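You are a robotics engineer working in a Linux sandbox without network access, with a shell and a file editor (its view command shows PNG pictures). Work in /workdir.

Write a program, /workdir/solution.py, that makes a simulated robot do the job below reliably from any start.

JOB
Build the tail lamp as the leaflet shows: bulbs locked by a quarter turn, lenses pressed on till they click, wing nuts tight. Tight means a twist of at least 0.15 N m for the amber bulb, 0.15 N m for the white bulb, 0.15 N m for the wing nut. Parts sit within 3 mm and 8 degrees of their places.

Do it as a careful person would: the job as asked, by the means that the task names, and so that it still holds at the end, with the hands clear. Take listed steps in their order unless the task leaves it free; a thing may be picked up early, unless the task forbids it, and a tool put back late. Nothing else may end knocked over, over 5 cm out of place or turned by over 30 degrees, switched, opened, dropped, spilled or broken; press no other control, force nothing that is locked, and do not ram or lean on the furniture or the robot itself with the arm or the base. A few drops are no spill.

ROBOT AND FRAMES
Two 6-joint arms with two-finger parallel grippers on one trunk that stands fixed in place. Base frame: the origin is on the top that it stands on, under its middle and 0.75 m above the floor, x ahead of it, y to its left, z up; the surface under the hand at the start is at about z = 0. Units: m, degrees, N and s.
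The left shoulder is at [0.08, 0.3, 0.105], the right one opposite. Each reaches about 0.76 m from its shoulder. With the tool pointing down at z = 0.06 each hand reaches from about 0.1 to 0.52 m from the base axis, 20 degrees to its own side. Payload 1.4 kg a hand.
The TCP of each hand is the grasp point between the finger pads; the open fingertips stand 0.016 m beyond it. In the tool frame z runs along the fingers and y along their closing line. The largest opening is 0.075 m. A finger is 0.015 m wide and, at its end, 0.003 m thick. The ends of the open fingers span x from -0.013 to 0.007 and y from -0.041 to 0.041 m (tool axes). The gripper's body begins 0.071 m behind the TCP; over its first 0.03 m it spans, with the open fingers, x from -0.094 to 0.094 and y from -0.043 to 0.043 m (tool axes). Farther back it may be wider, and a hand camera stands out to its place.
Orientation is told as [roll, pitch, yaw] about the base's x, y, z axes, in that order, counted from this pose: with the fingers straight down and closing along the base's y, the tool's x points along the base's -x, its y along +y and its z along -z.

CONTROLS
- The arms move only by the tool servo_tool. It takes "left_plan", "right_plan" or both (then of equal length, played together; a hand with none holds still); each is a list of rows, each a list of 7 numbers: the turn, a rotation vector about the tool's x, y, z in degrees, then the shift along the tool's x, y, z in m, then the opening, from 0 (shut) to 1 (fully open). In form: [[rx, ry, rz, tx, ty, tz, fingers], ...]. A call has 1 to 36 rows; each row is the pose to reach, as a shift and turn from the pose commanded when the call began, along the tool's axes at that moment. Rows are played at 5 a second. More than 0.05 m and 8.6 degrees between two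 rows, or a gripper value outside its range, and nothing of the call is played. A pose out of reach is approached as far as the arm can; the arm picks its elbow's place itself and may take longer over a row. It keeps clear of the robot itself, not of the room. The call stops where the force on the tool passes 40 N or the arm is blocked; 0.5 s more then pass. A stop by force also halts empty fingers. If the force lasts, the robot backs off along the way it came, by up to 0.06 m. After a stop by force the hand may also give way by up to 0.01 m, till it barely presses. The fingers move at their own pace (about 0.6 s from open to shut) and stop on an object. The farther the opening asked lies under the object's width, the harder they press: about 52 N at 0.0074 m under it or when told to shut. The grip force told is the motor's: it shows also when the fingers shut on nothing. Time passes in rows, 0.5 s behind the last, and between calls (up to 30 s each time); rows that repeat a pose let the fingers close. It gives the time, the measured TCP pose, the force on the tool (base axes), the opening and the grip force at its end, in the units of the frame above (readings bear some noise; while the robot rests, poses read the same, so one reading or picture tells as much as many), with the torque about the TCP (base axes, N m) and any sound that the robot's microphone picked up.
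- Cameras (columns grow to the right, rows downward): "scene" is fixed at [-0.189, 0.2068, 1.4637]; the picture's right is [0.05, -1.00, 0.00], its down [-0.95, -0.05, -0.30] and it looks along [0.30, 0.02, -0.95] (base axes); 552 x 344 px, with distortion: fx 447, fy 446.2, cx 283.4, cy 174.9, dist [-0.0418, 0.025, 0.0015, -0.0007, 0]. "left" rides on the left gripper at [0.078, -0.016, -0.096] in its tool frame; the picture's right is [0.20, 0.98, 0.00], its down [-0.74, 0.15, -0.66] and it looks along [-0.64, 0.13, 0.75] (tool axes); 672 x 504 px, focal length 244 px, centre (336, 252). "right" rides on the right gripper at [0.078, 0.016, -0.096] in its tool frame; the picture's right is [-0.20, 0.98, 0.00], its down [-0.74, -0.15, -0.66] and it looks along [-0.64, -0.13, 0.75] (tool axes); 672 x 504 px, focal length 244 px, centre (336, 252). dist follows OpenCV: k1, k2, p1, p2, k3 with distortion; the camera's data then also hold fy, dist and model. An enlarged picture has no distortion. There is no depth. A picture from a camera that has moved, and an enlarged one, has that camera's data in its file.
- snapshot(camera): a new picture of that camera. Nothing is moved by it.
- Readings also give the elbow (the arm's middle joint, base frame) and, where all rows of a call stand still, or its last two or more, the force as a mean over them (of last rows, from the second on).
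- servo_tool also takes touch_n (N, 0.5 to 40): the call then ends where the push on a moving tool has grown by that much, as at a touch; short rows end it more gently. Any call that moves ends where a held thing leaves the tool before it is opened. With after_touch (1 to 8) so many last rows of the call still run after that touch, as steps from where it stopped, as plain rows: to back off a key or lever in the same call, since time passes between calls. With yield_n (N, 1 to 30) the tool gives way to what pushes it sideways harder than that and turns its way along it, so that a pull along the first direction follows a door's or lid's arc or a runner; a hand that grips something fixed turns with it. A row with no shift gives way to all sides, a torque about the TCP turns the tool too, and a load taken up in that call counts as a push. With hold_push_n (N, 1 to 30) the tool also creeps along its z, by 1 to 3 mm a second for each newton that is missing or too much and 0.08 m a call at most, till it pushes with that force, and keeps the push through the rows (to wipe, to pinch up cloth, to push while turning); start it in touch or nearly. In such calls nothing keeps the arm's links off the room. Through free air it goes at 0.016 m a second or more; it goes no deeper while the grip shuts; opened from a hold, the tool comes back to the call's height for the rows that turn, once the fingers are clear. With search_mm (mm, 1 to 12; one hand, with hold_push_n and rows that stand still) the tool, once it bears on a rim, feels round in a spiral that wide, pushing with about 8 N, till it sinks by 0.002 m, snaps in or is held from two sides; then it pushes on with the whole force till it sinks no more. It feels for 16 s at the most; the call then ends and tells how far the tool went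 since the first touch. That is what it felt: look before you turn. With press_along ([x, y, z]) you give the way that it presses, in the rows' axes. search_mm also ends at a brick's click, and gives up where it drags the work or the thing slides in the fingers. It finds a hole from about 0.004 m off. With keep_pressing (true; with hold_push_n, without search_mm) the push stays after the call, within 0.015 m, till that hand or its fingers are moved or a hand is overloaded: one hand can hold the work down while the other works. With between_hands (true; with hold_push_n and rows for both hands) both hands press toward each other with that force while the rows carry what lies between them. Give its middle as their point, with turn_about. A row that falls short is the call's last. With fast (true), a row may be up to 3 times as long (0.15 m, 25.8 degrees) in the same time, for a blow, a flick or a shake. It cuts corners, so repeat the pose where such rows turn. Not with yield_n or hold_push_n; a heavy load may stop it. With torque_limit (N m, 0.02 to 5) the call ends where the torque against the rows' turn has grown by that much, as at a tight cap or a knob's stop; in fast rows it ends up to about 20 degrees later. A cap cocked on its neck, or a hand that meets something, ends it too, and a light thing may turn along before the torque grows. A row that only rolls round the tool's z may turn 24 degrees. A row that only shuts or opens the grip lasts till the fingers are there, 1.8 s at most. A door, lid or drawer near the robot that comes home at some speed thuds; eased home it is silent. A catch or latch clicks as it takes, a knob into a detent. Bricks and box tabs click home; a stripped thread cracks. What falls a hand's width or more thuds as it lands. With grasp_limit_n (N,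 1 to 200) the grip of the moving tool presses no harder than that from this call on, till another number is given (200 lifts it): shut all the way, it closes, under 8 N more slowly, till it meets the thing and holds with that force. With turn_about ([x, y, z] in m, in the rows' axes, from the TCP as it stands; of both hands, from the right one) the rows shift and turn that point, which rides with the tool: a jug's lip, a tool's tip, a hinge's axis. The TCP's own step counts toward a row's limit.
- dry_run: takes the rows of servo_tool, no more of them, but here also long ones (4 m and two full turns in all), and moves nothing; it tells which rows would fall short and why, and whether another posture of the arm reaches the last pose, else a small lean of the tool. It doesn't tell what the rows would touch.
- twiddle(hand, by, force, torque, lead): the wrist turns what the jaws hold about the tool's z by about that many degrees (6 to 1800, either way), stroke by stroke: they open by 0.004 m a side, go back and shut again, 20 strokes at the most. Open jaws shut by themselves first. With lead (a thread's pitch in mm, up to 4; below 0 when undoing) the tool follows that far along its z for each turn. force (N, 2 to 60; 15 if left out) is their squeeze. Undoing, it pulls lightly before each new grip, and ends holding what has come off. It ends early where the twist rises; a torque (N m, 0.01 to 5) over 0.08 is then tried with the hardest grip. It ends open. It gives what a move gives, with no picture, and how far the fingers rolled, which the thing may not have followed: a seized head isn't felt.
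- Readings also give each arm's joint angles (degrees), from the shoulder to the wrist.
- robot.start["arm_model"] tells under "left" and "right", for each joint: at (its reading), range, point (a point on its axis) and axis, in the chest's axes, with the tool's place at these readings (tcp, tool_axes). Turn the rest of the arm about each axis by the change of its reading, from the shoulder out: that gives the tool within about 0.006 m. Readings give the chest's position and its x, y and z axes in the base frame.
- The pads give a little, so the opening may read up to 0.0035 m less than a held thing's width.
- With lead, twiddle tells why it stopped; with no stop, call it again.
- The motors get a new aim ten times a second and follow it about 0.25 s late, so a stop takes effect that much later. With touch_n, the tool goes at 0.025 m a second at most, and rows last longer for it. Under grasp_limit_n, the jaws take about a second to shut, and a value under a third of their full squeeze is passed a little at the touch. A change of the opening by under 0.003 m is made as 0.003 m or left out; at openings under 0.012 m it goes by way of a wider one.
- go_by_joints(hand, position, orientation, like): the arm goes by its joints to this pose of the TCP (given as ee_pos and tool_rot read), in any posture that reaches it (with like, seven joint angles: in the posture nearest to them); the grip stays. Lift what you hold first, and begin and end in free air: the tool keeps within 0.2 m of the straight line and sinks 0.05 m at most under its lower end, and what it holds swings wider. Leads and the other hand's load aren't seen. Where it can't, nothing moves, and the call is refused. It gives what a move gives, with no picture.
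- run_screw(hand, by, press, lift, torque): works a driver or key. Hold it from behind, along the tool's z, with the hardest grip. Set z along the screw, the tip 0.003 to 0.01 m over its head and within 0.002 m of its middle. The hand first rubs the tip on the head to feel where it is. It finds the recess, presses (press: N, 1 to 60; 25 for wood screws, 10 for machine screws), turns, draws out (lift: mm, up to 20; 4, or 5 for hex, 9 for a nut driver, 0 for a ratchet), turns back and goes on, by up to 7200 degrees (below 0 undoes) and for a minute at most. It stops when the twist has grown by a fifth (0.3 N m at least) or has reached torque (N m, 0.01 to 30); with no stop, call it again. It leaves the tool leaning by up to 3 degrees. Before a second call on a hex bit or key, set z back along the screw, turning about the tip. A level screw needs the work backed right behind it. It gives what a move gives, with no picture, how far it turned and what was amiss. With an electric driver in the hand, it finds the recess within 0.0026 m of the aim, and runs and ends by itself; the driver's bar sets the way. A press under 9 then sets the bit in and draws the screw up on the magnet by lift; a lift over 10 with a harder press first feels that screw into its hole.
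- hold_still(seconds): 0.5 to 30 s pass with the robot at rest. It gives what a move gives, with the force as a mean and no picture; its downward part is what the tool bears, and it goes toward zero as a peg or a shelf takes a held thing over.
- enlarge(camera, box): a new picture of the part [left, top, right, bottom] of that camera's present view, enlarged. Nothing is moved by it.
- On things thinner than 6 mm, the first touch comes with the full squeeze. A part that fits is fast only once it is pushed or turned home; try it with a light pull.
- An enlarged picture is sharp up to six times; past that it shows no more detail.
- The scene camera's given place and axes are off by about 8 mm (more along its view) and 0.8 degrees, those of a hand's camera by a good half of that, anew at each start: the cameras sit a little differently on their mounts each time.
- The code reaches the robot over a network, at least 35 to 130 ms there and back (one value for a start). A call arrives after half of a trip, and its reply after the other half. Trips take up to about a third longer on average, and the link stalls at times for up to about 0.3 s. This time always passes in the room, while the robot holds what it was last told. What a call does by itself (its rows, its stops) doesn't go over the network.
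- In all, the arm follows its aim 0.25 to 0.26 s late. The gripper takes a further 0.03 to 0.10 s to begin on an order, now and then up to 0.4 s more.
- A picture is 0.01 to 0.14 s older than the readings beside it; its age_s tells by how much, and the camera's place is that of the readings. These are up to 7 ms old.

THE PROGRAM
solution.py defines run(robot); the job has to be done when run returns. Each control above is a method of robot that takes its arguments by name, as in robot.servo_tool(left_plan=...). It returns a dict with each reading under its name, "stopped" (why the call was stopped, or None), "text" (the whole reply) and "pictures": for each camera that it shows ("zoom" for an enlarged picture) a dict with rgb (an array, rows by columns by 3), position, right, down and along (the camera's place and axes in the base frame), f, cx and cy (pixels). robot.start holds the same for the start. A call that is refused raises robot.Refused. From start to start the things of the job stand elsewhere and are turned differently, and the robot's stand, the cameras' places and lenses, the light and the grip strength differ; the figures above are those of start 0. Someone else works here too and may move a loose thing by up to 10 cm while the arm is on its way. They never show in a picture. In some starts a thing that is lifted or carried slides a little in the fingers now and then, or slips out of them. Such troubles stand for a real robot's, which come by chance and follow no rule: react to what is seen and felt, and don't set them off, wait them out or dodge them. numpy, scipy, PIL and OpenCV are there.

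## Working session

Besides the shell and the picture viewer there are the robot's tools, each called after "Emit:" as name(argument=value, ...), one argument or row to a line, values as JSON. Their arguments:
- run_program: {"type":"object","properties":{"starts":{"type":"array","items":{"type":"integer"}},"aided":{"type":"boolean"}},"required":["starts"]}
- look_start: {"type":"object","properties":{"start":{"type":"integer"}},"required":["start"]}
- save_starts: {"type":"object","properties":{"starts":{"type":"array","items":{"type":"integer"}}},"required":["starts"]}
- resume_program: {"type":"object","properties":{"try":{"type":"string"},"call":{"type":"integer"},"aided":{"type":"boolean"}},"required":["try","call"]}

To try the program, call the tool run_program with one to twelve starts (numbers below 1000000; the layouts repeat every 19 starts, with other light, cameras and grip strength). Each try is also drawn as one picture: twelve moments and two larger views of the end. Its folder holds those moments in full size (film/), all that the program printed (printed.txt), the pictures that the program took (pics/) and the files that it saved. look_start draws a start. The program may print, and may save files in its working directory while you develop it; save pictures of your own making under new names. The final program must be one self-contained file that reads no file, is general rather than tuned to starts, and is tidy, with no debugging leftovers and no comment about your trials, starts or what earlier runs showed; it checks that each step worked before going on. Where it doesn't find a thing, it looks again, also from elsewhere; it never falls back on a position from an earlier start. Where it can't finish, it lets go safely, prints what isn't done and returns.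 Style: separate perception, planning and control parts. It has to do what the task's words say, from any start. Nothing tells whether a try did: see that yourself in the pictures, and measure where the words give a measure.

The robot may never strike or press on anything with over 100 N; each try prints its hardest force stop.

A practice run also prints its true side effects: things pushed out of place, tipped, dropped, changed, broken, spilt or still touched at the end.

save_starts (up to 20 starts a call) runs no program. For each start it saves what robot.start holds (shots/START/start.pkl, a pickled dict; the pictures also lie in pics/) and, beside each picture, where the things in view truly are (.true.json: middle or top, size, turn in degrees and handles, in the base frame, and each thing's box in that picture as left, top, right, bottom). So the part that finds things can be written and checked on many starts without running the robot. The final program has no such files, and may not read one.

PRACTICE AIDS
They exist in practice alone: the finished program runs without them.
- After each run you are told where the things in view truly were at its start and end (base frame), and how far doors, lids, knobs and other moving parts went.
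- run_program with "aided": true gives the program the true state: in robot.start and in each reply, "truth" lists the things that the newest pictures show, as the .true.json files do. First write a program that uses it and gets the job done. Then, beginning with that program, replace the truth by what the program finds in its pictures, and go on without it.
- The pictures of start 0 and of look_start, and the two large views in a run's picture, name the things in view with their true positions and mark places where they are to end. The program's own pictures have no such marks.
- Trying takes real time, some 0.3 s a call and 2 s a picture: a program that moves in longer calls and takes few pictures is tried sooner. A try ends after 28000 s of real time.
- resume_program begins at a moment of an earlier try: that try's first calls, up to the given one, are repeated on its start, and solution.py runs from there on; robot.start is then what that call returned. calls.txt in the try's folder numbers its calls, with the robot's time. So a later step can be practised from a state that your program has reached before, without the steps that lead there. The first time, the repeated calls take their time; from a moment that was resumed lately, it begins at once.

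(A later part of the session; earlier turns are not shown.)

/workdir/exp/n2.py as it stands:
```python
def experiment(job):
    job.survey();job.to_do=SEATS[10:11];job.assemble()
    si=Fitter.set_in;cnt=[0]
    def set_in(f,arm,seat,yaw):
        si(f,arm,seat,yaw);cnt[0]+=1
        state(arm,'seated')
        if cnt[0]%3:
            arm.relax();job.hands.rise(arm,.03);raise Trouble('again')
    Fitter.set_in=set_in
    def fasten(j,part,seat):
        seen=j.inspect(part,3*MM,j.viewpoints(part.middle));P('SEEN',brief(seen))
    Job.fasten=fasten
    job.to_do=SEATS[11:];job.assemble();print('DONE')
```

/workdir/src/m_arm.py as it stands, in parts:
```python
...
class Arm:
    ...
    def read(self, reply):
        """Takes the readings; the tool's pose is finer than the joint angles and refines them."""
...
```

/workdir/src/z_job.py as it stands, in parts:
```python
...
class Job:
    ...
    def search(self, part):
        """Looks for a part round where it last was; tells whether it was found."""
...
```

Emit:
run_program(
  starts=[57,61,62,67,68,60,64,69],
)

```text
start 57: the program ran to its end; ended at 706 s after 469 calls; force stops 0; side effects: none; picture: runs/041_start57/film.png
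truly, at the start (base frame, m): lens seal middle [0.455, 0.395, 0.014], turned -90.0 degrees; reflector middle [0.351, 0.49, 0.007], turned -100.0 degrees; reflector middle [0.21, 0.266, 0.007], turned 179.0 degrees; reflector middle [0.16, 0.436, 0.007], turned 134.0 degrees; wire guard middle [0.451, 0.079, 0.032], turned -80.0 degrees; amber bulb middle [0.094, 0.636, 0.011], turned 148.0 degrees; white bulb middle [0.311, 0.694, 0.011], turned 123.0 degrees; white bulb middle [0.43, 0.61, 0.011], turned 125.0 degrees; amber lens middle [0.164, 0.014, 0.026], turned 111.0 degrees; red lens middle [0.268, -0.103, 0.026], turned -57.0 degrees; white lens middle [0.278, 0.065, 0.026], turned -52.0 degrees; wing nut middle [0.231, 0.211, 0.007], turned -154.0 degrees; wing nut middle [0.149, 0.177, 0.007], turned -26.0 degrees; slider block middle [0.42, -0.245, 0.009], turned -90.0 degrees; boot band middle [0.4, -0.345, 0.005], turned -90.0 degrees; slider block middle [0.36, -0.245, 0.009], turned -90.0 degrees
truly, at the end (base frame, m): lens seal middle [0.455, 0.395, 0.014], turned -90.0 degrees; reflector middle [0.351, 0.49, 0.007], turned -100.0 degrees; reflector middle [0.21, 0.266, 0.007], turned 179.0 degrees; wire guard middle [0.329, 0.28, 0.064], turned -90.0 degrees; amber bulb middle [0.094, 0.636, 0.011], turned 148.0 degrees; white bulb middle [0.43, 0.61, 0.011], turned 125.0 degrees; amber lens middle [0.164, 0.014, 0.026], turned 111.0 degrees; red lens middle [0.268, -0.103, 0.026], turned -57.0 degrees; white lens middle [0.278, 0.065, 0.026], turned -52.0 degrees; wing nut middle [0.33, 0.406, 0.05], turned 90.0 degrees; wing nut middle [0.091, -0.061, 0.009], turned 35.0 degrees; rubber boot middle [0.28, -0.35, 0.025], turned -90.0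 degrees; striped drive cup middle [0.37, -0.695, 0.04], turned -90.0 degrees; boot band middle [0.4, -0.345, 0.005], turned -90.0 degrees; cross pin middle [0.281, -0.245, 0.015], turned -90.0 degrees; stub bearing middle [0.275, -0.79, 0.006], turned -90.0 degrees
STOPPED the wing nut was not seen clearly 1

start 61: the program ran to its end; ended at 1171 s after 786 calls; force stops 0; side effects: none; picture: runs/041_start61/film.png
truly, at the start (base frame, m): lens seal middle [0.455, 0.195, 0.014], turned -90.0 degrees; reflector middle [0.376, 0.28, 0.007], turned 146.0 degrees; reflector middle [0.111, 0.023, 0.007], turned 127.0 degrees; reflector middle [0.169, 0.102, 0.007], turned 70.0 degrees; wire guard middle [0.445, -0.063, 0.032], turned -96.0 degrees; amber bulb middle [0.193, 0.227, 0.011], turned 152.0 degrees; white bulb middle [0.33, 0.375, 0.027], turned -90.0 degrees; white bulb middle [0.441, 0.396, 0.011], turned 93.0 degrees; amber lens middle [0.231, -0.156, 0.026], turned 92.0 degrees; red lens middle [0.44, -0.288, 0.026], turned -5.0 degrees; white lens middle [0.342, -0.177, 0.026], turned -115.0 degrees; wing nut middle [0.226, -0.054, 0.007], turned -28.0 degrees; wing nut middle [0.153, -0.153, 0.007], turned -46.0 degrees; slider block middle [0.42, -0.445, 0.009], turned -90.0 degrees; slider block middle [0.36, -0.445, 0.009], turned -90.0 degrees; cross pin middle [0.281, -0.445, 0.015], turned -90.0 degrees
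truly, at the end (base frame, m): lens seal middle [0.455, 0.195, 0.014], turned -90.0 degrees; reflector middle [0.376, 0.28, 0.007], turned 146.0 degrees; reflector middle [0.111, 0.023, 0.007], turned 127.0 degrees; reflector middle [0.169, 0.102, 0.007], turned 70.0 degrees; wire guard middle [0.33, 0.079, 0.064], turned 90.0 degrees; amber bulb middle [0.193, 0.227, 0.011], turned 152.0 degrees; white bulb middle [0.33, 0.375, 0.027], turned -90.0 degrees; white bulb middle [0.441, 0.396, 0.011], turned 93.0 degrees; amber lens middle [0.231, -0.156, 0.026], turned 92.0 degrees; red lens middle [0.44, -0.288, 0.026], turned -5.0 degrees; white lens middle [0.342, -0.177, 0.026], turned -115.0 degrees; wing nut middle [0.33, 0.206, 0.05], turned -91.0 degrees; wing nut middle [0.33, -0.046, 0.05], turned -166.0 degrees; rubber boot middle [0.28, -0.55, 0.025], turned -90.0 degrees; cross pin middle [0.281, -0.445, 0.015], turned -90.0 degrees; slider block middle [0.36, -0.445, 0.009], turned -90.0 degrees
DONE

start 62: the program ran to its end; ended at 908 s after 636 calls; force stops 0; side effects: none; picture: runs/041_start62/film.png
truly, at the start (base frame, m): lens seal middle [0.454, 0.209, 0.014], turned -91.0 degrees; reflector middle [0.165, 0.123, 0.007], turned 87.0 degrees; reflector middle [0.321, 0.507, 0.007], turned 5.0 degrees; reflector middle [0.242, 0.158, 0.007], turned 99.0 degrees; wire guard middle [0.499, -0.256, 0.032], turned -96.0 degrees; white bulb middle [0.331, 0.327, 0.011], turned -69.0 degrees; white bulb middle [0.412, 0.445, 0.011], turned -20.0 degrees; amber lens middle [0.106, -0.08, 0.026], turned 150.0 degrees; red lens middle [0.267, -0.345, 0.026], turned -17.0 degrees; white lens middle [0.335, -0.126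, 0.026], turned -98.0 degrees; wing nut middle [0.238, 0.017, 0.007], turned 139.0 degrees; wing nut middle [0.184, 0.039, 0.007], turned -133.0 degrees; slider block middle [0.42, -0.445, 0.009], turned -90.0 degrees; slider block middle [0.36, -0.445, 0.009], turned -90.0 degrees; cross pin middle [0.281, -0.445, 0.015], turned -90.0 degrees; tail lamp leaflet middle [0.606, 0.178, 0.133], turned -92.0 degrees
truly, at the end (base frame, m): lens seal middle [0.454, 0.209, 0.014], turned -91.0 degrees; reflector middle [0.165, 0.123, 0.007], turned 87.0 degrees; reflector middle [0.321, 0.507, 0.007], turned 5.0 degrees; reflector middle [0.242, 0.158, 0.007], turned 99.0 degrees; wire guard middle [0.33, 0.079, 0.064], turned -90.0 degrees; amber bulb middle [0.201, 0.439, 0.011], turned 84.0 degrees; white bulb middle [0.331, 0.327, 0.011], turned -69.0 degrees; white bulb middle [0.412, 0.445, 0.011], turned -20.0 degrees; amber lens middle [0.106, -0.08, 0.026], turned 150.0 degrees; red lens middle [0.267, -0.345, 0.026], turned -17.0 degrees; white lens middle [0.335, -0.126, 0.026], turned -98.0 degrees; wing nut middle [0.33, -0.046, 0.05], turned -59.0 degrees; wing nut middle [0.33, 0.206, 0.05], turned -91.0 degrees; rubber boot middle [0.28, -0.55, 0.025], turned -90.0 degrees; cross pin middle [0.281, -0.445, 0.015], turned -90.0 degrees; slider block middle [0.36, -0.445, 0.009], turned -90.0 degrees
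DONE

start 67: the program ran to its end; ended at 929 s after 586 calls; force stops 0; side effects: none; picture: runs/041_start67/film.png
truly, at the start (base frame, m): lens seal middle [0.455, -0.005, 0.014], turned -90.0 degrees; reflector middle [0.11, -0.025, 0.007], turned 73.0 degrees; reflector middle [0.462, 0.148, 0.007], turned 5.0 degrees; reflector middle [0.205, 0.067, 0.007], turned -129.0 degrees; wire guard middle [0.457, -0.313, 0.032], turned 99.0 degrees; amber bulb middle [0.348, 0.321, 0.011], turned 102.0 degrees; white bulb middle [0.334, 0.073, 0.011], turned -90.0 degrees; white bulb middle [0.413, 0.21, 0.011], turned -93.0 degrees; amber lens middle [0.13, -0.421, 0.026], turned -135.0 degrees; red lens middle [0.324, -0.44, 0.026], turned -126.0 degrees; white lens middle [0.357, -0.344, 0.026], turned -74.0 degrees; wing nut middle [0.231, -0.058, 0.007], turned 161.0 degrees; wing nut middle [0.144, -0.194, 0.007], turned 100.0 degrees; tail lamp leaflet middle [0.613, -0.058, 0.133], turned -89.0 degrees; slider block middle [0.42, -0.645, 0.009], turned -90.0 degrees; slider block middle [0.36, -0.645, 0.009], turned -90.0 degrees
truly, at the end (base frame, m): lens seal middle [0.455, -0.005, 0.014], turned -90.0 degrees; reflector middle [0.11, -0.025, 0.007], turned 73.0 degrees; reflector middle [0.462, 0.148, 0.007], turned 5.0 degrees; reflector middle [0.205, 0.067, 0.007], turned -129.0 degrees; wire guard middle [0.33, -0.119, 0.064], turned 90.0 degrees; amber bulb middle [0.348, 0.321, 0.011], turned 102.0 degrees; white bulb middle [0.334, 0.073, 0.011], turned -90.0 degrees; white bulb middle [0.413, 0.21, 0.011], turned -93.0 degrees; amber lens middle [0.13, -0.421, 0.026], turned -135.0 degrees; red lens middle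 [0.324, -0.44, 0.026], turned -126.0 degrees; white lens middle [0.357, -0.344, 0.026], turned -74.0 degrees; wing nut middle [0.33, 0.006, 0.05], turned 91.0 degrees; wing nut middle [0.33, -0.246, 0.05], turned 91.0 degrees; cross pin middle [0.281, -0.645, 0.015], turned -90.0 degrees; slider block middle [0.36, -0.645, 0.009], turned -90.0 degrees; pressure plate middle [0.265, 0.745, 0.01], turned -90.0 degrees
DONE

start 68: the program ran to its end; ended at 1103 s after 733 calls; force stops 0; side effects: none; picture: runs/041_start68/film.png
truly, at the start (base frame, m): lens seal middle [0.455, 0.195, 0.014], turned -90.0 degrees; reflector middle [0.326, 0.26, 0.007], turned 97.0 degrees; reflector middle [0.229, 0.433, 0.007], turned 13.0 degrees; reflector middle [0.187, 0.14, 0.007], turned 63.0 degrees; wire guard middle [0.531, -0.208, 0.032], turned 168.0 degrees; amber bulb middle [0.138, 0.261, 0.011], turned 140.0 degrees; white bulb middle [0.307, 0.337, 0.011], turned -162.0 degrees; white bulb middle [0.36, 0.32, 0.011], turned -103.0 degrees; amber lens middle [0.22, -0.274, 0.026], turned -137.0 degrees; red lens middle [0.454, -0.337, 0.026], turned 20.0 degrees; white lens middle [0.245, -0.175, 0.026], turned -14.0 degrees; wing nut middle [0.201, 0.002, 0.007], turned -16.0 degrees; wing nut middle [0.218, -0.055, 0.007], turned -157.0 degrees; slider block middle [0.42, -0.445, 0.009], turned -90.0 degrees; slider block middle [0.36, -0.445, 0.009], turned -90.0 degrees; cross pin middle [0.281, -0.445, 0.015], turned -90.0 degrees
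truly, at the end (base frame, m): lens seal middle [0.455, 0.195, 0.014], turned -90.0 degrees; reflector middle [0.326, 0.26, 0.007], turned 97.0 degrees; reflector middle [0.229, 0.433, 0.007], turned 13.0 degrees; reflector middle [0.187, 0.14, 0.007], turned 63.0 degrees; wire guard middle [0.33, 0.081, 0.064], turned 90.0 degrees; amber bulb middle [0.138, 0.261, 0.011], turned 140.0 degrees; white bulb middle [0.307, 0.337, 0.011], turned -162.0 degrees; white bulb middle [0.36, 0.32, 0.011], turned -103.0 degrees; amber lens middle [0.22, -0.274, 0.026], turned -137.0 degrees; red lens middle [0.454, -0.337, 0.026], turned 20.0 degrees; white lens middle [0.245, -0.175, 0.026], turned -14.0 degrees; wing nut middle [0.33, 0.206, 0.05], turned 68.0 degrees; wing nut middle [0.33, -0.046, 0.05], turned -82.0 degrees; rubber boot middle [0.28, -0.55, 0.025], turned -90.0 degrees; cross pin middle [0.281, -0.445, 0.015], turned -90.0 degrees; slider block middle [0.36, -0.445, 0.009], turned -90.0 degrees
DONE

start 60: the program ran to its end; ended at 853 s after 593 calls; force stops 0; side effects: none; picture: runs/041_start60/film.png
truly, at the start (base frame, m): lens seal middle [0.455, 0.195, 0.014], turned -90.0 degrees; reflector middle [0.219, 0.283, 0.007], turned -137.0 degrees; reflector middle [0.386, 0.279, 0.007], turned 99.0 degrees; reflector middle [0.129, 0.121, 0.007], turned 43.0 degrees; wire guard middle [0.451, -0.15, 0.032], turned -106.0 degrees; amber bulb middle [0.252, 0.2, 0.011], turned -54.0 degrees; white bulb middle [0.387, 0.466, 0.011], turned 152.0 degrees; white bulb middle [0.549, 0.4, 0.011], turned 8.0 degrees; amber lens middle [0.144, -0.147, 0.026], turned 53.0 degrees; red lens middle [0.304, -0.352, 0.026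], turned -9.0 degrees; white lens middle [0.255, -0.115, 0.026], turned -152.0 degrees; wing nut middle [0.209, 0.096, 0.007], turned 154.0 degrees; wing nut middle [0.126, -0.029, 0.007], turned 169.0 degrees; slider block middle [0.42, -0.445, 0.009], turned -90.0 degrees; slider block middle [0.36, -0.445, 0.009], turned -90.0 degrees; cross pin middle [0.281, -0.445, 0.015], turned -90.0 degrees
truly, at the end (base frame, m): lens seal middle [0.455, 0.195, 0.014], turned -90.0 degrees; reflector middle [0.219, 0.283, 0.007], turned -137.0 degrees; reflector middle [0.386, 0.279, 0.007], turned 99.0 degrees; reflector middle [0.129, 0.121, 0.007], turned 43.0 degrees; wire guard middle [0.329, 0.08, 0.064], turned 90.0 degrees; amber bulb middle [0.252, 0.2, 0.011], turned -54.0 degrees; white bulb middle [0.387, 0.466, 0.011], turned 152.0 degrees; white bulb middle [0.549, 0.4, 0.011], turned 8.0 degrees; amber lens middle [0.144, -0.147, 0.026], turned 53.0 degrees; red lens middle [0.369, -0.404, 0.026], turned -8.0 degrees; white lens middle [0.255, -0.115, 0.026], turned -152.0 degrees; wing nut middle [0.33, 0.206, 0.05], turned 103.0 degrees; wing nut middle [0.33, -0.046, 0.05], turned -44.0 degrees; rubber boot middle [0.28, -0.55, 0.025], turned -90.0 degrees; cross pin middle [0.281, -0.445, 0.015], turned -90.0 degrees; slider block middle [0.36, -0.445, 0.009], turned -90.0 degrees
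DONE

start 64: the program ran to its end; ended at 1290 s after 887 calls; force stops 0; side effects: none; picture: runs/041_start64/film.png
truly, at the start (base frame, m): lens seal middle [0.455, 0.195, 0.014], turned -90.0 degrees; reflector middle [0.116, 0.034, 0.007], turned 160.0 degrees; reflector middle [0.447, 0.422, 0.007], turned 177.0 degrees; reflector middle [0.231, 0.116, 0.007], turned -135.0 degrees; wire guard middle [0.445, -0.126, 0.032], turned -96.0 degrees; amber bulb middle [0.182, 0.231, 0.011], turned 108.0 degrees; white bulb middle [0.329, 0.272, 0.011], turned -81.0 degrees; amber lens middle [0.075, -0.112, 0.026], turned 111.0 degrees; red lens middle [0.339, -0.215, 0.026], turned -20.0 degrees; white lens middle [0.193, -0.099, 0.026], turned -58.0 degrees; wing nut middle [0.198, 0.045, 0.007], turned 175.0 degrees; wing nut middle [0.178, -0.028, 0.007], turned 22.0 degrees; slider block middle [0.42, -0.445, 0.009], turned -90.0 degrees; slider block middle [0.36, -0.445, 0.009], turned -90.0 degrees; cross pin middle [0.281, -0.445, 0.015], turned -90.0 degrees; tail lamp leaflet middle [0.603, 0.105, 0.133], turned -88.0 degrees
truly, at the end (base frame, m): lens seal middle [0.455, 0.195, 0.014], turned -90.0 degrees; reflector middle [0.116, 0.034, 0.007], turned 160.0 degrees; reflector middle [0.447, 0.422, 0.007], turned 177.0 degrees; reflector middle [0.231, 0.116, 0.007], turned -135.0 degrees; wire guard middle [0.33, 0.079, 0.064], turned -90.0 degrees; amber bulb middle [0.182, 0.231, 0.011], turned 108.0 degrees; white bulb middle [0.189, 0.436, 0.011], turned -171.0 degrees; white bulb middle [0.329, 0.272, 0.011], turned -81.0 degrees; amber lens middle [0.075, -0.112, 0.026], turned 111.0 degrees; red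 lens middle [0.339, -0.215, 0.026], turned -20.0 degrees; white lens middle [0.193, -0.099, 0.026], turned -58.0 degrees; wing nut middle [0.33, -0.046, 0.05], turned -168.0 degrees; wing nut middle [0.33, 0.206, 0.05], turned -135.0 degrees; rubber boot middle [0.28, -0.55, 0.025], turned -90.0 degrees; cross pin middle [0.281, -0.445, 0.015], turned -90.0 degrees; slider block middle [0.36, -0.445, 0.009], turned -90.0 degrees
DONE

start 69: the program ran to its end; ended at 952 s after 623 calls; force stops 0; side effects: none; picture: runs/041_start69/film.png
truly, at the start (base frame, m): lens seal middle [0.455, 0.195, 0.014], turned -90.0 degrees; reflector middle [0.221, 0.251, 0.007], turned 155.0 degrees; reflector middle [0.387, 0.481, 0.007], turned 69.0 degrees; reflector middle [0.145, 0.06, 0.007], turned -150.0 degrees; wire guard middle [0.471, -0.115, 0.032], turned -89.0 degrees; amber bulb middle [0.274, 0.375, 0.027], turned -90.0 degrees; white bulb middle [0.329, 0.242, 0.011], turned -41.0 degrees; white bulb middle [0.341, 0.328, 0.011], turned 106.0 degrees; amber lens middle [0.057, -0.126, 0.026], turned -135.0 degrees; red lens middle [0.272, -0.268, 0.026], turned -14.0 degrees; white lens middle [0.327, -0.17, 0.026], turned -91.0 degrees; wing nut middle [0.236, 0.136, 0.007], turned 109.0 degrees; wing nut middle [0.217, -0.044, 0.007], turned 168.0 degrees; slider block middle [0.42, -0.445, 0.009], turned -90.0 degrees; slider block middle [0.36, -0.445, 0.009], turned -90.0 degrees; cross pin middle [0.281, -0.445, 0.015], turned -90.0 degrees
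truly, at the end (base frame, m): lens seal middle [0.455, 0.195, 0.014], turned -90.0 degrees; reflector middle [0.221, 0.251, 0.007], turned 155.0 degrees; reflector middle [0.387, 0.481, 0.007], turned 69.0 degrees; reflector middle [0.145, 0.06, 0.007], turned -150.0 degrees; wire guard middle [0.33, 0.08, 0.064], turned -90.0 degrees; amber bulb middle [0.274, 0.375, 0.027], turned -90.0 degrees; white bulb middle [0.329, 0.242, 0.011], turned -41.0 degrees; white bulb middle [0.341, 0.328, 0.011], turned 106.0 degrees; amber lens middle [0.057, -0.126, 0.026], turned -135.0 degrees; red lens middle [0.272, -0.268, 0.026], turned -14.0 degrees; white lens middle [0.327, -0.17, 0.026], turned -91.0 degrees; wing nut middle [0.33, -0.046, 0.05], turned 60.0 degrees; wing nut middle [0.33, 0.206, 0.05], turned -91.0 degrees; rubber boot middle [0.28, -0.55, 0.025], turned -90.0 degrees; cross pin middle [0.281, -0.445, 0.015], turned -90.0 degrees; slider block middle [0.36, -0.445, 0.009], turned -90.0 degrees
DONE
```

```bash
cd /workdir; cat > t57.py <<'EOF'
import glob,re,sys,numpy as np
f=lambda s,k:np.array(re.search(k+r' \[([^\]]*)\]',s)[1].split(),float)
for d in sum([sorted(glob.glob(f'runs/{r}_start*')) for r in sys.argv[1:]],[]):
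    L=open(d+'/out.txt').read().split('\n');on=False;row=''
    for i,l in enumerate(L):
        if '>> perform HOP' in l:
            on='wing nut' in l.split('final')[0] and 'final=True' in l
            if on: print(row);row=d[14:]+' '+l.split()[0]+' '+re.search(r'(left|right) g\d+',l)[0];ref=None
        if not on: continue
        if ' ST push' in l:
            z=f(l,'load')[5];raw=float(l.split()[-1])
            if ref is None: ref=raw;row+=f' G{z:.1f}'
            else: row+=f' {z:.1f}({raw-ref:+.1f})'
        if ' goes_in' in l and '->' in l: row+=' IN' if 'True' in l else ' |'
        if 'SEEN' in l: row+=' SEEN '+l.split('SEEN')[1]
        if '!! perform' in l and 'again' not in l: row+=l.split('perform')[1]
    print(row)
EOF
python3 t57.py 041 | grep -v '^$'; python3 sm.py 041 | cut -c1-220 | head -60
```

```text
57 142 left g0 G43.6 43.5(-1.2) 40.8(-4.0) IN
57 202 left g2 G44.4 43.3(-1.4) 40.7(-4.0) IN
57 253 left g1 G45.8 44.2(-0.4) 40.5(-4.1) IN SEEN  [  0.    0.   90.9  -0.2 126.2  41.6]
57 391 left g0 the wing nut is not where it was
60 192 left g0 G44.5 43.5(-1.0) 40.5(-4.1) IN
60 241 left g2 G44.5 41.3(-3.9) IN
60 296 left g3 G45.2 44.3(+0.0) 44.2(-0.2) | 40.3(-3.8) IN SEEN  [  0.    0.   86.2   0.1 125.8  41.5]
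60 400 left g1 G47.0 43.9(-0.5) 40.0(-4.4) IN
60 481 right g0 G40.4 39.8(-3.7) IN
60 537 right g2 G44.8 43.5(-1.2) 40.3(-4.5) IN SEEN  [   0.     0.   -42.8    0.2 -126.    41.5]
61 192 left g0 G44.6 43.4(-1.1) 40.5(-4.0) IN
61 255 left g2 G45.6 42.8(-1.4) 42.2(-2.2) | 42.9(-1.4) 39.9(-4.5) IN
61 321 left g1 G45.1 44.6(-0.1) 44.3(-0.5) | 44.0(-0.5) 43.6(-0.9) | 40.9(-3.7) IN SEEN  [ -0.   -0.  -91.6   0.2 126.2  41.4]
61 578 left g1 G45.0 40.9(-4.2) IN
61 651 right g2 G43.5 40.6(-3.9) IN
61 712 left g3 G44.7 45.0(+0.2) 44.6(-0.3) | 44.3(-0.1) 40.2(-4.3) IN SEEN  [   0.     0.    13.6    0.1 -125.9   41.4]
62 180 left g0 G44.8 43.9(-0.5) 43.6(-0.8) | 42.1(-2.2) IN
62 252 left g3 G44.8 44.6(-0.1) 44.6(-0.2) | 44.6(+0.1) 44.4(-0.1) | 44.2(-0.1) 44.1(-0.3) | 43.2(-1.3) 40.5(-4.1) IN
62 362 left g1 G45.8 43.8(-0.8) 40.5(-4.1) IN SEEN  [  0.    0.  103.2   0.1 125.9  41.6]
62 464 right g0 G44.3 43.3(-0.7) 39.5(-4.5) IN
62 526 left g1 G45.2 43.6(-0.7) 39.8(-4.6) IN
62 587 right g2 G44.1 42.9(-1.5) 40.0(-4.5) IN SEEN  [   0.     0.   -60.2    0.1 -126.    41.5]
64 233 left g1 G44.8 40.3(-4.6) IN
64 305 left g0 G43.5 40.6(-4.2) IN
64 359 left g2 G42.9 40.8(-4.3) IN SEEN  [  0.    0.   44.9  -0.2 126.   42.3]
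64 421 left g1 G44.1 43.1(-1.3) 40.1(-4.4) IN
64 503 right g0 G39.9 43.2(-4.2) 42.9(-4.6) | 42.9(-4.1) 42.5(-4.6) | 43.0(-3.8) 42.8(-4.2) | 47.0(+0.3) 46.8(+0.0) | 47.1(+0.3) 46.7(-0.3) | 43.1(-3.7) 42.7(-4.2) | 42.7(-4.0) 42.5(-4.3) | 46.6(+0.0) 46.5(-0.3) | the wing nut would not go in
64 681 right g3 G44.4 43.9(-0.6) 40.4(-4.3) IN
64 758 left g3 G45.2 44.6(+0.2) 44.0(-0.5) | 44.2(+0.2) 43.3(-0.8) | 44.6(+0.2) 44.0(-0.5) | 44.7(+0.2) 44.1(-0.5) | 43.0(-1.7) 40.2(-4.7) IN SEEN  [   0.     0.   121.3   -0.4 -126.1   41.9]
67 153 right g0 G43.7 40.4(-3.8) IN
67 219 left g0 G44.8 40.5(-3.7) IN
67 284 right g1 G44.1 43.9(-0.4) 39.3(-5.0) IN SEEN  [  0.    0.  -88.5   0.1 125.9  41.6]
67 406 right g0 G42.9 43.3(-1.1) 40.1(-4.3) IN
67 465 right g2 G46.6 44.6(-1.1) 41.7(-4.0) IN
67 525 right g1 G45.0 44.3(-0.3) 44.2(-0.4) | 42.0(-2.7) IN SEEN  [  -0.    -0.   -90.3   -0.  -126.2   41.9]
68 237 left g1 G46.0 43.7(-0.8) 40.1(-4.6) IN
68 310 left g2 G45.3 43.6(-0.9) 40.4(-4.2) IN
68 369 left g4 G46.3 40.8(-3.8) IN SEEN  [  0.    0.   67.1   0.1 125.9  42.1]
68 528 left g0 G43.3 39.7(-4.2) IN
68 599 right g0 G43.1 40.5(-4.0) IN
68 661 left g1 G43.7 41.1(-3.8) IN SEEN  [   0.     0.   -83.6    0.  -126.1   41.8]
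69 198 left g0 G43.4 40.6(-4.0) IN
69 266 left g2 G42.8 40.9(-3.7) IN
69 324 left g1 G45.3 40.6(-4.1) IN SEEN  [  0.    0.   89.   -0.2 125.9  42.5]
69 430 left g1 G44.5 43.6(-1.1) 39.9(-4.8) IN
69 503 right g0 G42.4 40.0(-4.2) IN
69 564 left g0 G44.9 42.8(-1.4) 40.0(-4.3) IN SEEN  [  -0.    -0.  -121.9   -0.3 -125.9   41.7]
57(L0) [11@119] 187:perform:again 238:perform:again [12@298] 328<<servo_tool stopped in row 4 (left hand): the held thing left the tool; the commanded pose is now the measur 328:perform:stopped in row 4 (left hand): the 
60(L3) [11@169] 226:perform:again 281:perform:again 353peck [12@379] 463:perform:again 522:perform:again END 593 853.0s rss364 real796
61(L4) [11@161] 241:perform:again 289peck 306:perform:again 358peck 380peck [12@401] 448:close_on:the fingers closed to 8 mm on the wing nut 501search wing nut[-12 505:examine:the wing nut was not seen clearly 543<<servo
62(L5) [11@156] 220peck 237:perform:again 302peck 319peck 330peck 348:perform:again [12@418] 448<<servo_tool stopped in row 3 (left hand): the held thing left the tool; the commanded pose is now the measur 448:perform:st
64(L7) [12@84] 99:come_down:the fingers did not get down beside the guard [11@155] 165:come_down:the wing nut is not where it was 173:come_down:the wing nut is not where it was 217<<servo_tool stopped in row 6 (right han
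67(L10) [11@118] 200:perform:again 265:perform:again 332unseen [12@335] 368:close_on:the fingers closed to 0 mm on the wing nut 373search wing nut[-11 450:perform:again 510:perform:again 564peck END 586 929.3s rss341 rea
68(L11) [12@84] 115:come_down:the fingers did not get down beside the guard [11@171] 202search wing nut[-13 210:examine:the wing nut was not seen clearly 295:perform:again 355:perform:again [12@415] 430<<servo_tool stopp
69(L12) [11@151] 251:perform:again 310:perform:again [12@379] 413<<servo_tool stopped in row 1 (right hand): the held thing left the tool; the commanded pose is now the measu 413:perform:stopped in row 1 (right hand): th
```

```bash
cd /workdir && for s in 57 60 61 62 64 67 68 69; do echo "== $s"; grep -E "perform HOP wing.*final=False|<<|!! (close_on|come_down|examine)|>> search" runs/041_start$s/out.txt | sed -E 's/ +/ /g; s/\[ /[/g; s/ \]/]/g; s/^ //' | sed -E 's/ cost.* q / q /; s/the commanded pose.*//' | cut -c1-130; done
```

```text
== 57
122 191.1 >> perform HOP wing nut[-99 -69 7] left g9 final=False q [-10. -32. 156. 34. -29. 48.] wing nut y0.126
302 436.6 >> perform HOP wing nut[-181 -104 7] left g14 final=False q [-67. -15. 143. 52. -1. 50.] wing nut y-0.126
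320 464.2 >> perform HOP wing nut[-114 -95 7] left g10 final=False q [-68. 11. 131. 57. 23. 50.] wing nut y-0.126
328 478.4 << servo_tool stopped in row 4 (left hand): the held thing left the tool; 
334 485.1 >> search wing nut[-113 -95 0]
341 495.4 >> perform HOP wing nut[-92 -76 6] left g16 final=False q [-31. -17. 144. 38. 11. -36.] wing nut y-0.126
362 537.0 >> perform HOP wing nut[-173 -376 7] right g8 final=False q [24. 1. 146. 40. 36. 79.] wing nut y-0.126
374 560.4 << servo_tool stopped in row 7 (right hand): the held thing left the tool; 
380 566.9 >> search wing nut[-171 -378 8]
394 592.7 !! come_down the wing nut is not where it was
401 610.5 >> search wing nut[-176 -383 9]
408 622.2 >> perform HOP wing nut[-54 -519 9] right g5 final=False q [13. 5. 123. 52. 0. 13.] wing nut y-0.126
411 628.2 !! come_down the wing nut is not where it was
418 636.4 >> search wing nut[-51 -524 9]
422 641.1 !! examine the wing nut was not seen clearly
426 647.1 >> search wing nut[-51 -518 9]
430 651.8 !! examine the wing nut was not seen clearly
434 657.5 >> perform HOP wing nut[-54 -523 9] right g5 final=False q [12. 5. 124. 52. 0. 12.] wing nut y-0.126
437 663.6 !! come_down the wing nut is not where it was
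444 671.6 >> search wing nut[-51 -524 9]
448 676.3 !! examine the wing nut was not seen clearly
452 682.1 >> search wing nut[-51 -520 9]
456 686.9 !! examine the wing nut was not seen clearly
460 692.5 >> search wing nut[-53 -519 9]
464 697.2 !! examine the wing nut was not seen clearly
== 60
173 288.2 >> perform HOP wing nut[-121 17 7] left g9 final=False q [-36. -4. 137. 40. -36. 76.] wing nut y0.126
382 568.0 >> perform HOP wing nut[-204 -109 7] left g9 final=False q [-72. -1. 137. 12. -18. 24.] wing nut y-0.126
== 61
168 267.4 >> perform HOP wing nut[-105 -134 7] right g9 final=False q [53. -13. 147. 11. 6. -7.] wing nut y0.126
405 569.6 >> perform HOP wing nut[-177 -234 7] left g16 final=False q [-77. 42. 71. 57. -17. 57.] wing nut y-0.126
436 633.0 >> perform HOP wing nut[-169 -135 7] right g9 final=False q [58. -19. 150. 17. 19. -26.] wing nut y-0.126
448 661.8 !! close_on the fingers closed to 8 mm on the wing nut
461 687.7 >> perform HOP wing nut[-177 -129 7] left g14 final=False q [-80. 32. 88. 60. -0. 39.] wing nut y-0.126
479 717.2 >> perform HOP wing nut[-91 -14 7] left g10 final=False q [-72. 35. 95. 71. 21. 44.] wing nut y-0.126
501 759.4 >> search wing nut[-128 -76 9]
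505 764.8 !! examine the wing nut was not seen clearly
513 781.6 >> perform HOP wing nut[-121 -86 7] left g14 final=False q [-63. 30. 92. 59. -0. -8.] wing nut y-0.126
531 811.5 >> perform HOP wing nut[-92 -10 7] left g10 final=False q [-72. 33. 97. 70. 22. 45.] wing nut y-0.126
543 835.8 << servo_tool stopped in row 6 (left hand): the held thing left the tool; 
552 847.2 >> search wing nut[-127 -77 8]
559 858.2 >> perform HOP wing nut[-141 -72 7] left g9 final=False q [-74. -3. 137. 15. 20. -31.] wing nut y-0.126
== 62
159 271.2 >> perform HOP wing nut[-146 -41 7] left g9 final=False q [-69. -13. 146. 14. 14. -22.] wing nut y0.126
422 599.8 >> perform HOP wing nut[-93 -63 7] left g15 final=False q [-62. 22. 105. 54. -1. 68.] wing nut y-0.126
440 631.1 >> perform HOP wing nut[-139 -84 7] left g11 final=False q [-66. 0. 133. 18. 3. -7.] wing nut y-0.126
448 646.4 << servo_tool stopped in row 3 (left hand): the held thing left the tool; 
453 652.3 >> search wing nut[-136 -89 0]
== 64
99 170.8 !! come_down the fingers did not get down beside the guard
162 272.4 >> perform HOP wing nut[-153 -108 7] right g11 final=False q [60. -3. 135. 29. 24. -47.] wing nut y0.126
165 280.2 !! come_down the wing nut is not where it was
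170 288.6 >> perform HOP wing nut[-153 -108 7] right g11 final=False q [60. -3. 135. 29. 24. -47.] wing nut y0.126
173 296.4 !! come_down the wing nut is not where it was
182 319.2 >> perform HOP wing nut[-153 -109 7] left g16 final=False q [-72. 12. 117. 32. 0. -4.] wing nut y0.126
204 369.4 >> perform HOP wing nut[-79 -260 7] right g8 final=False q [-7. -2. 150. 39. 36. 80.] wing nut y0.126
217 402.7 << servo_tool stopped in row 6 (right hand): the held thing left the tool; 
223 410.1 >> search wing nut[-52 -244 8]
401 660.1 >> perform HOP wing nut[-132 -36 7] left g11 final=False q [-57. -8. 140. 23. -18. 31.] wing nut y-0.126
== 67
124 205.7 >> perform HOP wing nut[-99 62 7] left g9 final=False q [-55. 18. 113. 27. -29. 48.] wing nut y0.126
341 563.1 >> perform HOP wing nut[-187 -74 6] right g12 final=False q [33. 1. 135. 58. 7. 24.] wing nut y-0.126
360 596.6 >> perform HOP wing nut[-112 -40 7] right g10 final=False q [68. 17. 124. 59. -22. -47.] wing nut y-0.126
368 613.5 !! close_on the fingers closed to 0 mm on the wing nut
373 621.9 >> search wing nut[-113 -40 7]
388 659.0 >> perform HOP wing nut[-99 -72 7] right g9 final=False q [10. -13. 144. 46. 36. -82.] wing nut y-0.126
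== 68
115 190.8 !! come_down the fingers did not get down beside the guard
178 289.8 >> perform HOP wing nut[-113 -136 7] right g10 final=False q [75. 38. 92. 75. -18. -35.] wing nut y0.126
202 337.4 >> search wing nut[-138 -155 9]
210 353.9 !! examine the wing nut was not seen clearly
214 360.7 >> perform HOP wing nut[-130 -78 7] right g9 final=False q [63. -4. 139. 10. 7. -9.] wing nut y0.126
421 637.5 >> perform HOP wing nut[-135 -153 7] right g14 final=False q [56. 13. 116. 52. 1. 22.] wing nut y-0.126
430 653.3 << servo_tool stopped in row 5 (right hand): the held thing left the tool; 
436 660.3 >> search wing nut[-132 -152 0]
447 681.6 >> perform HOP wing nut[-137 -149 7] left g14 final=False q [-64. 27. 97. 56. -1. -106.] wing nut y-0.126
465 710.7 >> perform HOP wing nut[-182 -204 7] left g8 final=False q [-59. 41. 89. 53. -37. -86.] wing nut y-0.126
480 739.3 << servo_tool stopped in row 6 (left hand): the held thing left the tool; 
487 747.5 >> search wing nut[-119 -80 8]
498 772.1 >> perform HOP wing nut[-136 -73 7] right g12 final=False q [82. 25. 104. 57. -14. -70.] wing nut y-0.126
511 797.9 << servo_tool stopped in row 5 (right hand): the held thing left the tool; 
517 805.0 >> search wing nut[-186 -119 0]
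== 69
158 263.0 >> perform HOP wing nut[-115 -124 7] right g14 final=False q [63. 19. 108. 53. 0. -16.] wing nut y0.126
176 295.0 >> perform HOP wing nut[-159 -220 7] right g10 final=False q [71. 25. 112. 71. -9. -17.] wing nut y0.126
382 585.4 >> perform HOP wing nut[-93 56 7] left g16 final=False q [-48. -6. 135. 44. 18. -66.] wing nut y-0.126
404 631.8 >> perform HOP wing nut[-181 -119 7] right g9 final=False q [68. -18. 150. 14. 12. -17.] wing nut y-0.126
413 648.0 << servo_tool stopped in row 1 (right hand): the held thing left the tool; 
419 656.1 >> search wing nut[-181 -111 0]
```

```bash
cd /workdir && for s in 57 60 61 62 64 67 68 69; do echo "== $s"; grep -E "perform HOP wing.*final=False|<<.*left the|!! (close_on|come_down|examine)|>> search" runs/040_start$s/out.txt | sed -E 's/ +/ /g; s/\[ /[/g; s/ \]/]/g; s/^ //' | sed -E 's/ cost.* q / q /; s/the commanded pose.*//' | cut -c1-130; done
```

```text
== 57
131 197.9 >> search reflector[21 211 7]
589 795.5 >> perform HOP wing nut[-99 -69 7] left g11 final=False q [-15. -29. 153. 36. -22. 44.] wing nut y0.126
821 1217.3 >> perform HOP wing nut[-181 -103 7] left g10 final=False q [-81. 13. 129. 63. 16. 31.] wing nut y-0.126
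== 60
668 1001.8 >> perform HOP wing nut[-121 16 6] left g9 final=False q [-36. -4. 137. 40. -36. 76.] wing nut y0.126
881 1400.3 >> perform HOP wing nut[-205 -109 7] left g9 final=False q [-71. -1. 136. 13. -19. 25.] wing nut y-0.126
== 61
469 665.6 >> search white lens[11 -257 25]
661 933.9 >> perform HOP wing nut[-105 -134 7] right g9 final=False q [52. -13. 147. 11. 7. -8.] wing nut y0.126
748 1051.5 !! close_on the fingers closed to 0 mm on the wing nut
763 1081.8 >> search wing nut[9 129 49]
773 1103.8 !! examine the wing nut was not seen clearly
778 1112.5 >> perform HOP wing nut[-178 -233 7] left g16 final=False q [-77. 42. 71. 57. -17. 57.] wing nut y0.126
801 1156.1 >> perform HOP wing nut[-136 -155 7] right g8 final=False q [29. 24. 119. 58. 31. 55.] wing nut y0.126
1094 1633.7 >> search_everywhere wing nut
== 62
136 217.5 !! come_down the reflector is not where it was
174 266.7 >> search reflector[-165 43 7]
642 935.1 >> perform HOP wing nut[-147 -41 7] left g9 final=False q [-69. -13. 146. 14. 14. -22.] wing nut y0.126
717 1031.7 !! close_on the fingers closed to 0 mm on the wing nut
730 1051.5 >> perform HOP wing nut[-93 -64 7] left g15 final=False q [-63. 22. 104. 54. -1. 68.] wing nut y0.126
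749 1080.7 >> perform HOP wing nut[-135 -80 7] left g9 final=False q [-65. -5. 140. 9. 2. -5.] wing nut y0.126
== 64
656 966.3 >> perform HOP wing nut[-154 -108 7] right g9 final=False q [57. -5. 139. 24. 29. -49.] wing nut y0.126
889 1410.0 >> perform HOP wing nut[-131 -37 7] left g9 final=False q [-55. -11. 145. 16. -21. 30.] wing nut y-0.126
== 67
681 1043.1 >> perform HOP wing nut[-99 62 7] right g14 final=False q [55. 21. 106. 54. 1. -15.] wing nut y0.126
707 1099.7 >> perform HOP wing nut[-199 79 7] left g9 final=False q [-73. 0. 135. 11. -11. 15.] wing nut y0.126
719 1126.4 << servo_tool stopped in row 5 (left hand): the held thing left the tool; 
728 1138.2 >> search wing nut[-134 204 8]
738 1160.7 >> perform HOP wing nut[-141 199 7] right g9 final=False q [61. 19. 111. 29. 31. -52.] wing nut y0.126
1110 1766.0 >> perform HOP wing nut[-187 -74 6] right g12 final=False q [33. 1. 135. 58. 7. 24.] wing nut y-0.126
1132 1806.1 >> perform HOP wing nut[-198 81 7] left g8 final=False q [-52. 25. 114. 45. -36. -83.] wing nut y-0.126
1141 1824.0 !! close_on the fingers closed to 12 mm on the wing nut
1146 1831.2 >> search wing nut[-199 81 7]
== 68
706 994.0 << servo_tool stopped in row 6 (right hand): the held thing left the tool; 
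712 1001.5 >> search guard[168 -285 30]
776 1097.1 >> perform HOP wing nut[-113 -136 6] left g9 final=False q [-67. 8. 128. 9. -0. -1.] wing nut y0.126
1010 1520.5 >> perform HOP wing nut[-130 -78 7] right g9 final=False q [63. -4. 140. 9. 8. -9.] wing nut y-0.126
== 69
488 757.0 >> search red lens[-58 -349 25]
657 996.8 >> perform HOP wing nut[-113 -123 7] right g14 final=False q [62. 20. 108. 53. 1. -15.] wing nut y0.126
675 1027.1 >> perform HOP wing nut[-114 -156 7] right g10 final=False q [76. 31. 102. 70. -19. -38.] wing nut y0.126
905 1458.6 >> perform HOP wing nut[-94 56 6] left g16 final=False q [-48. -6. 135. 44. 18. -66.] wing nut y-0.126
928 1504.0 >> perform HOP wing nut[-178 -37 7] right g9 final=False q [73. 1. 135. 10. 10. -13.] wing nut y-0.126
```

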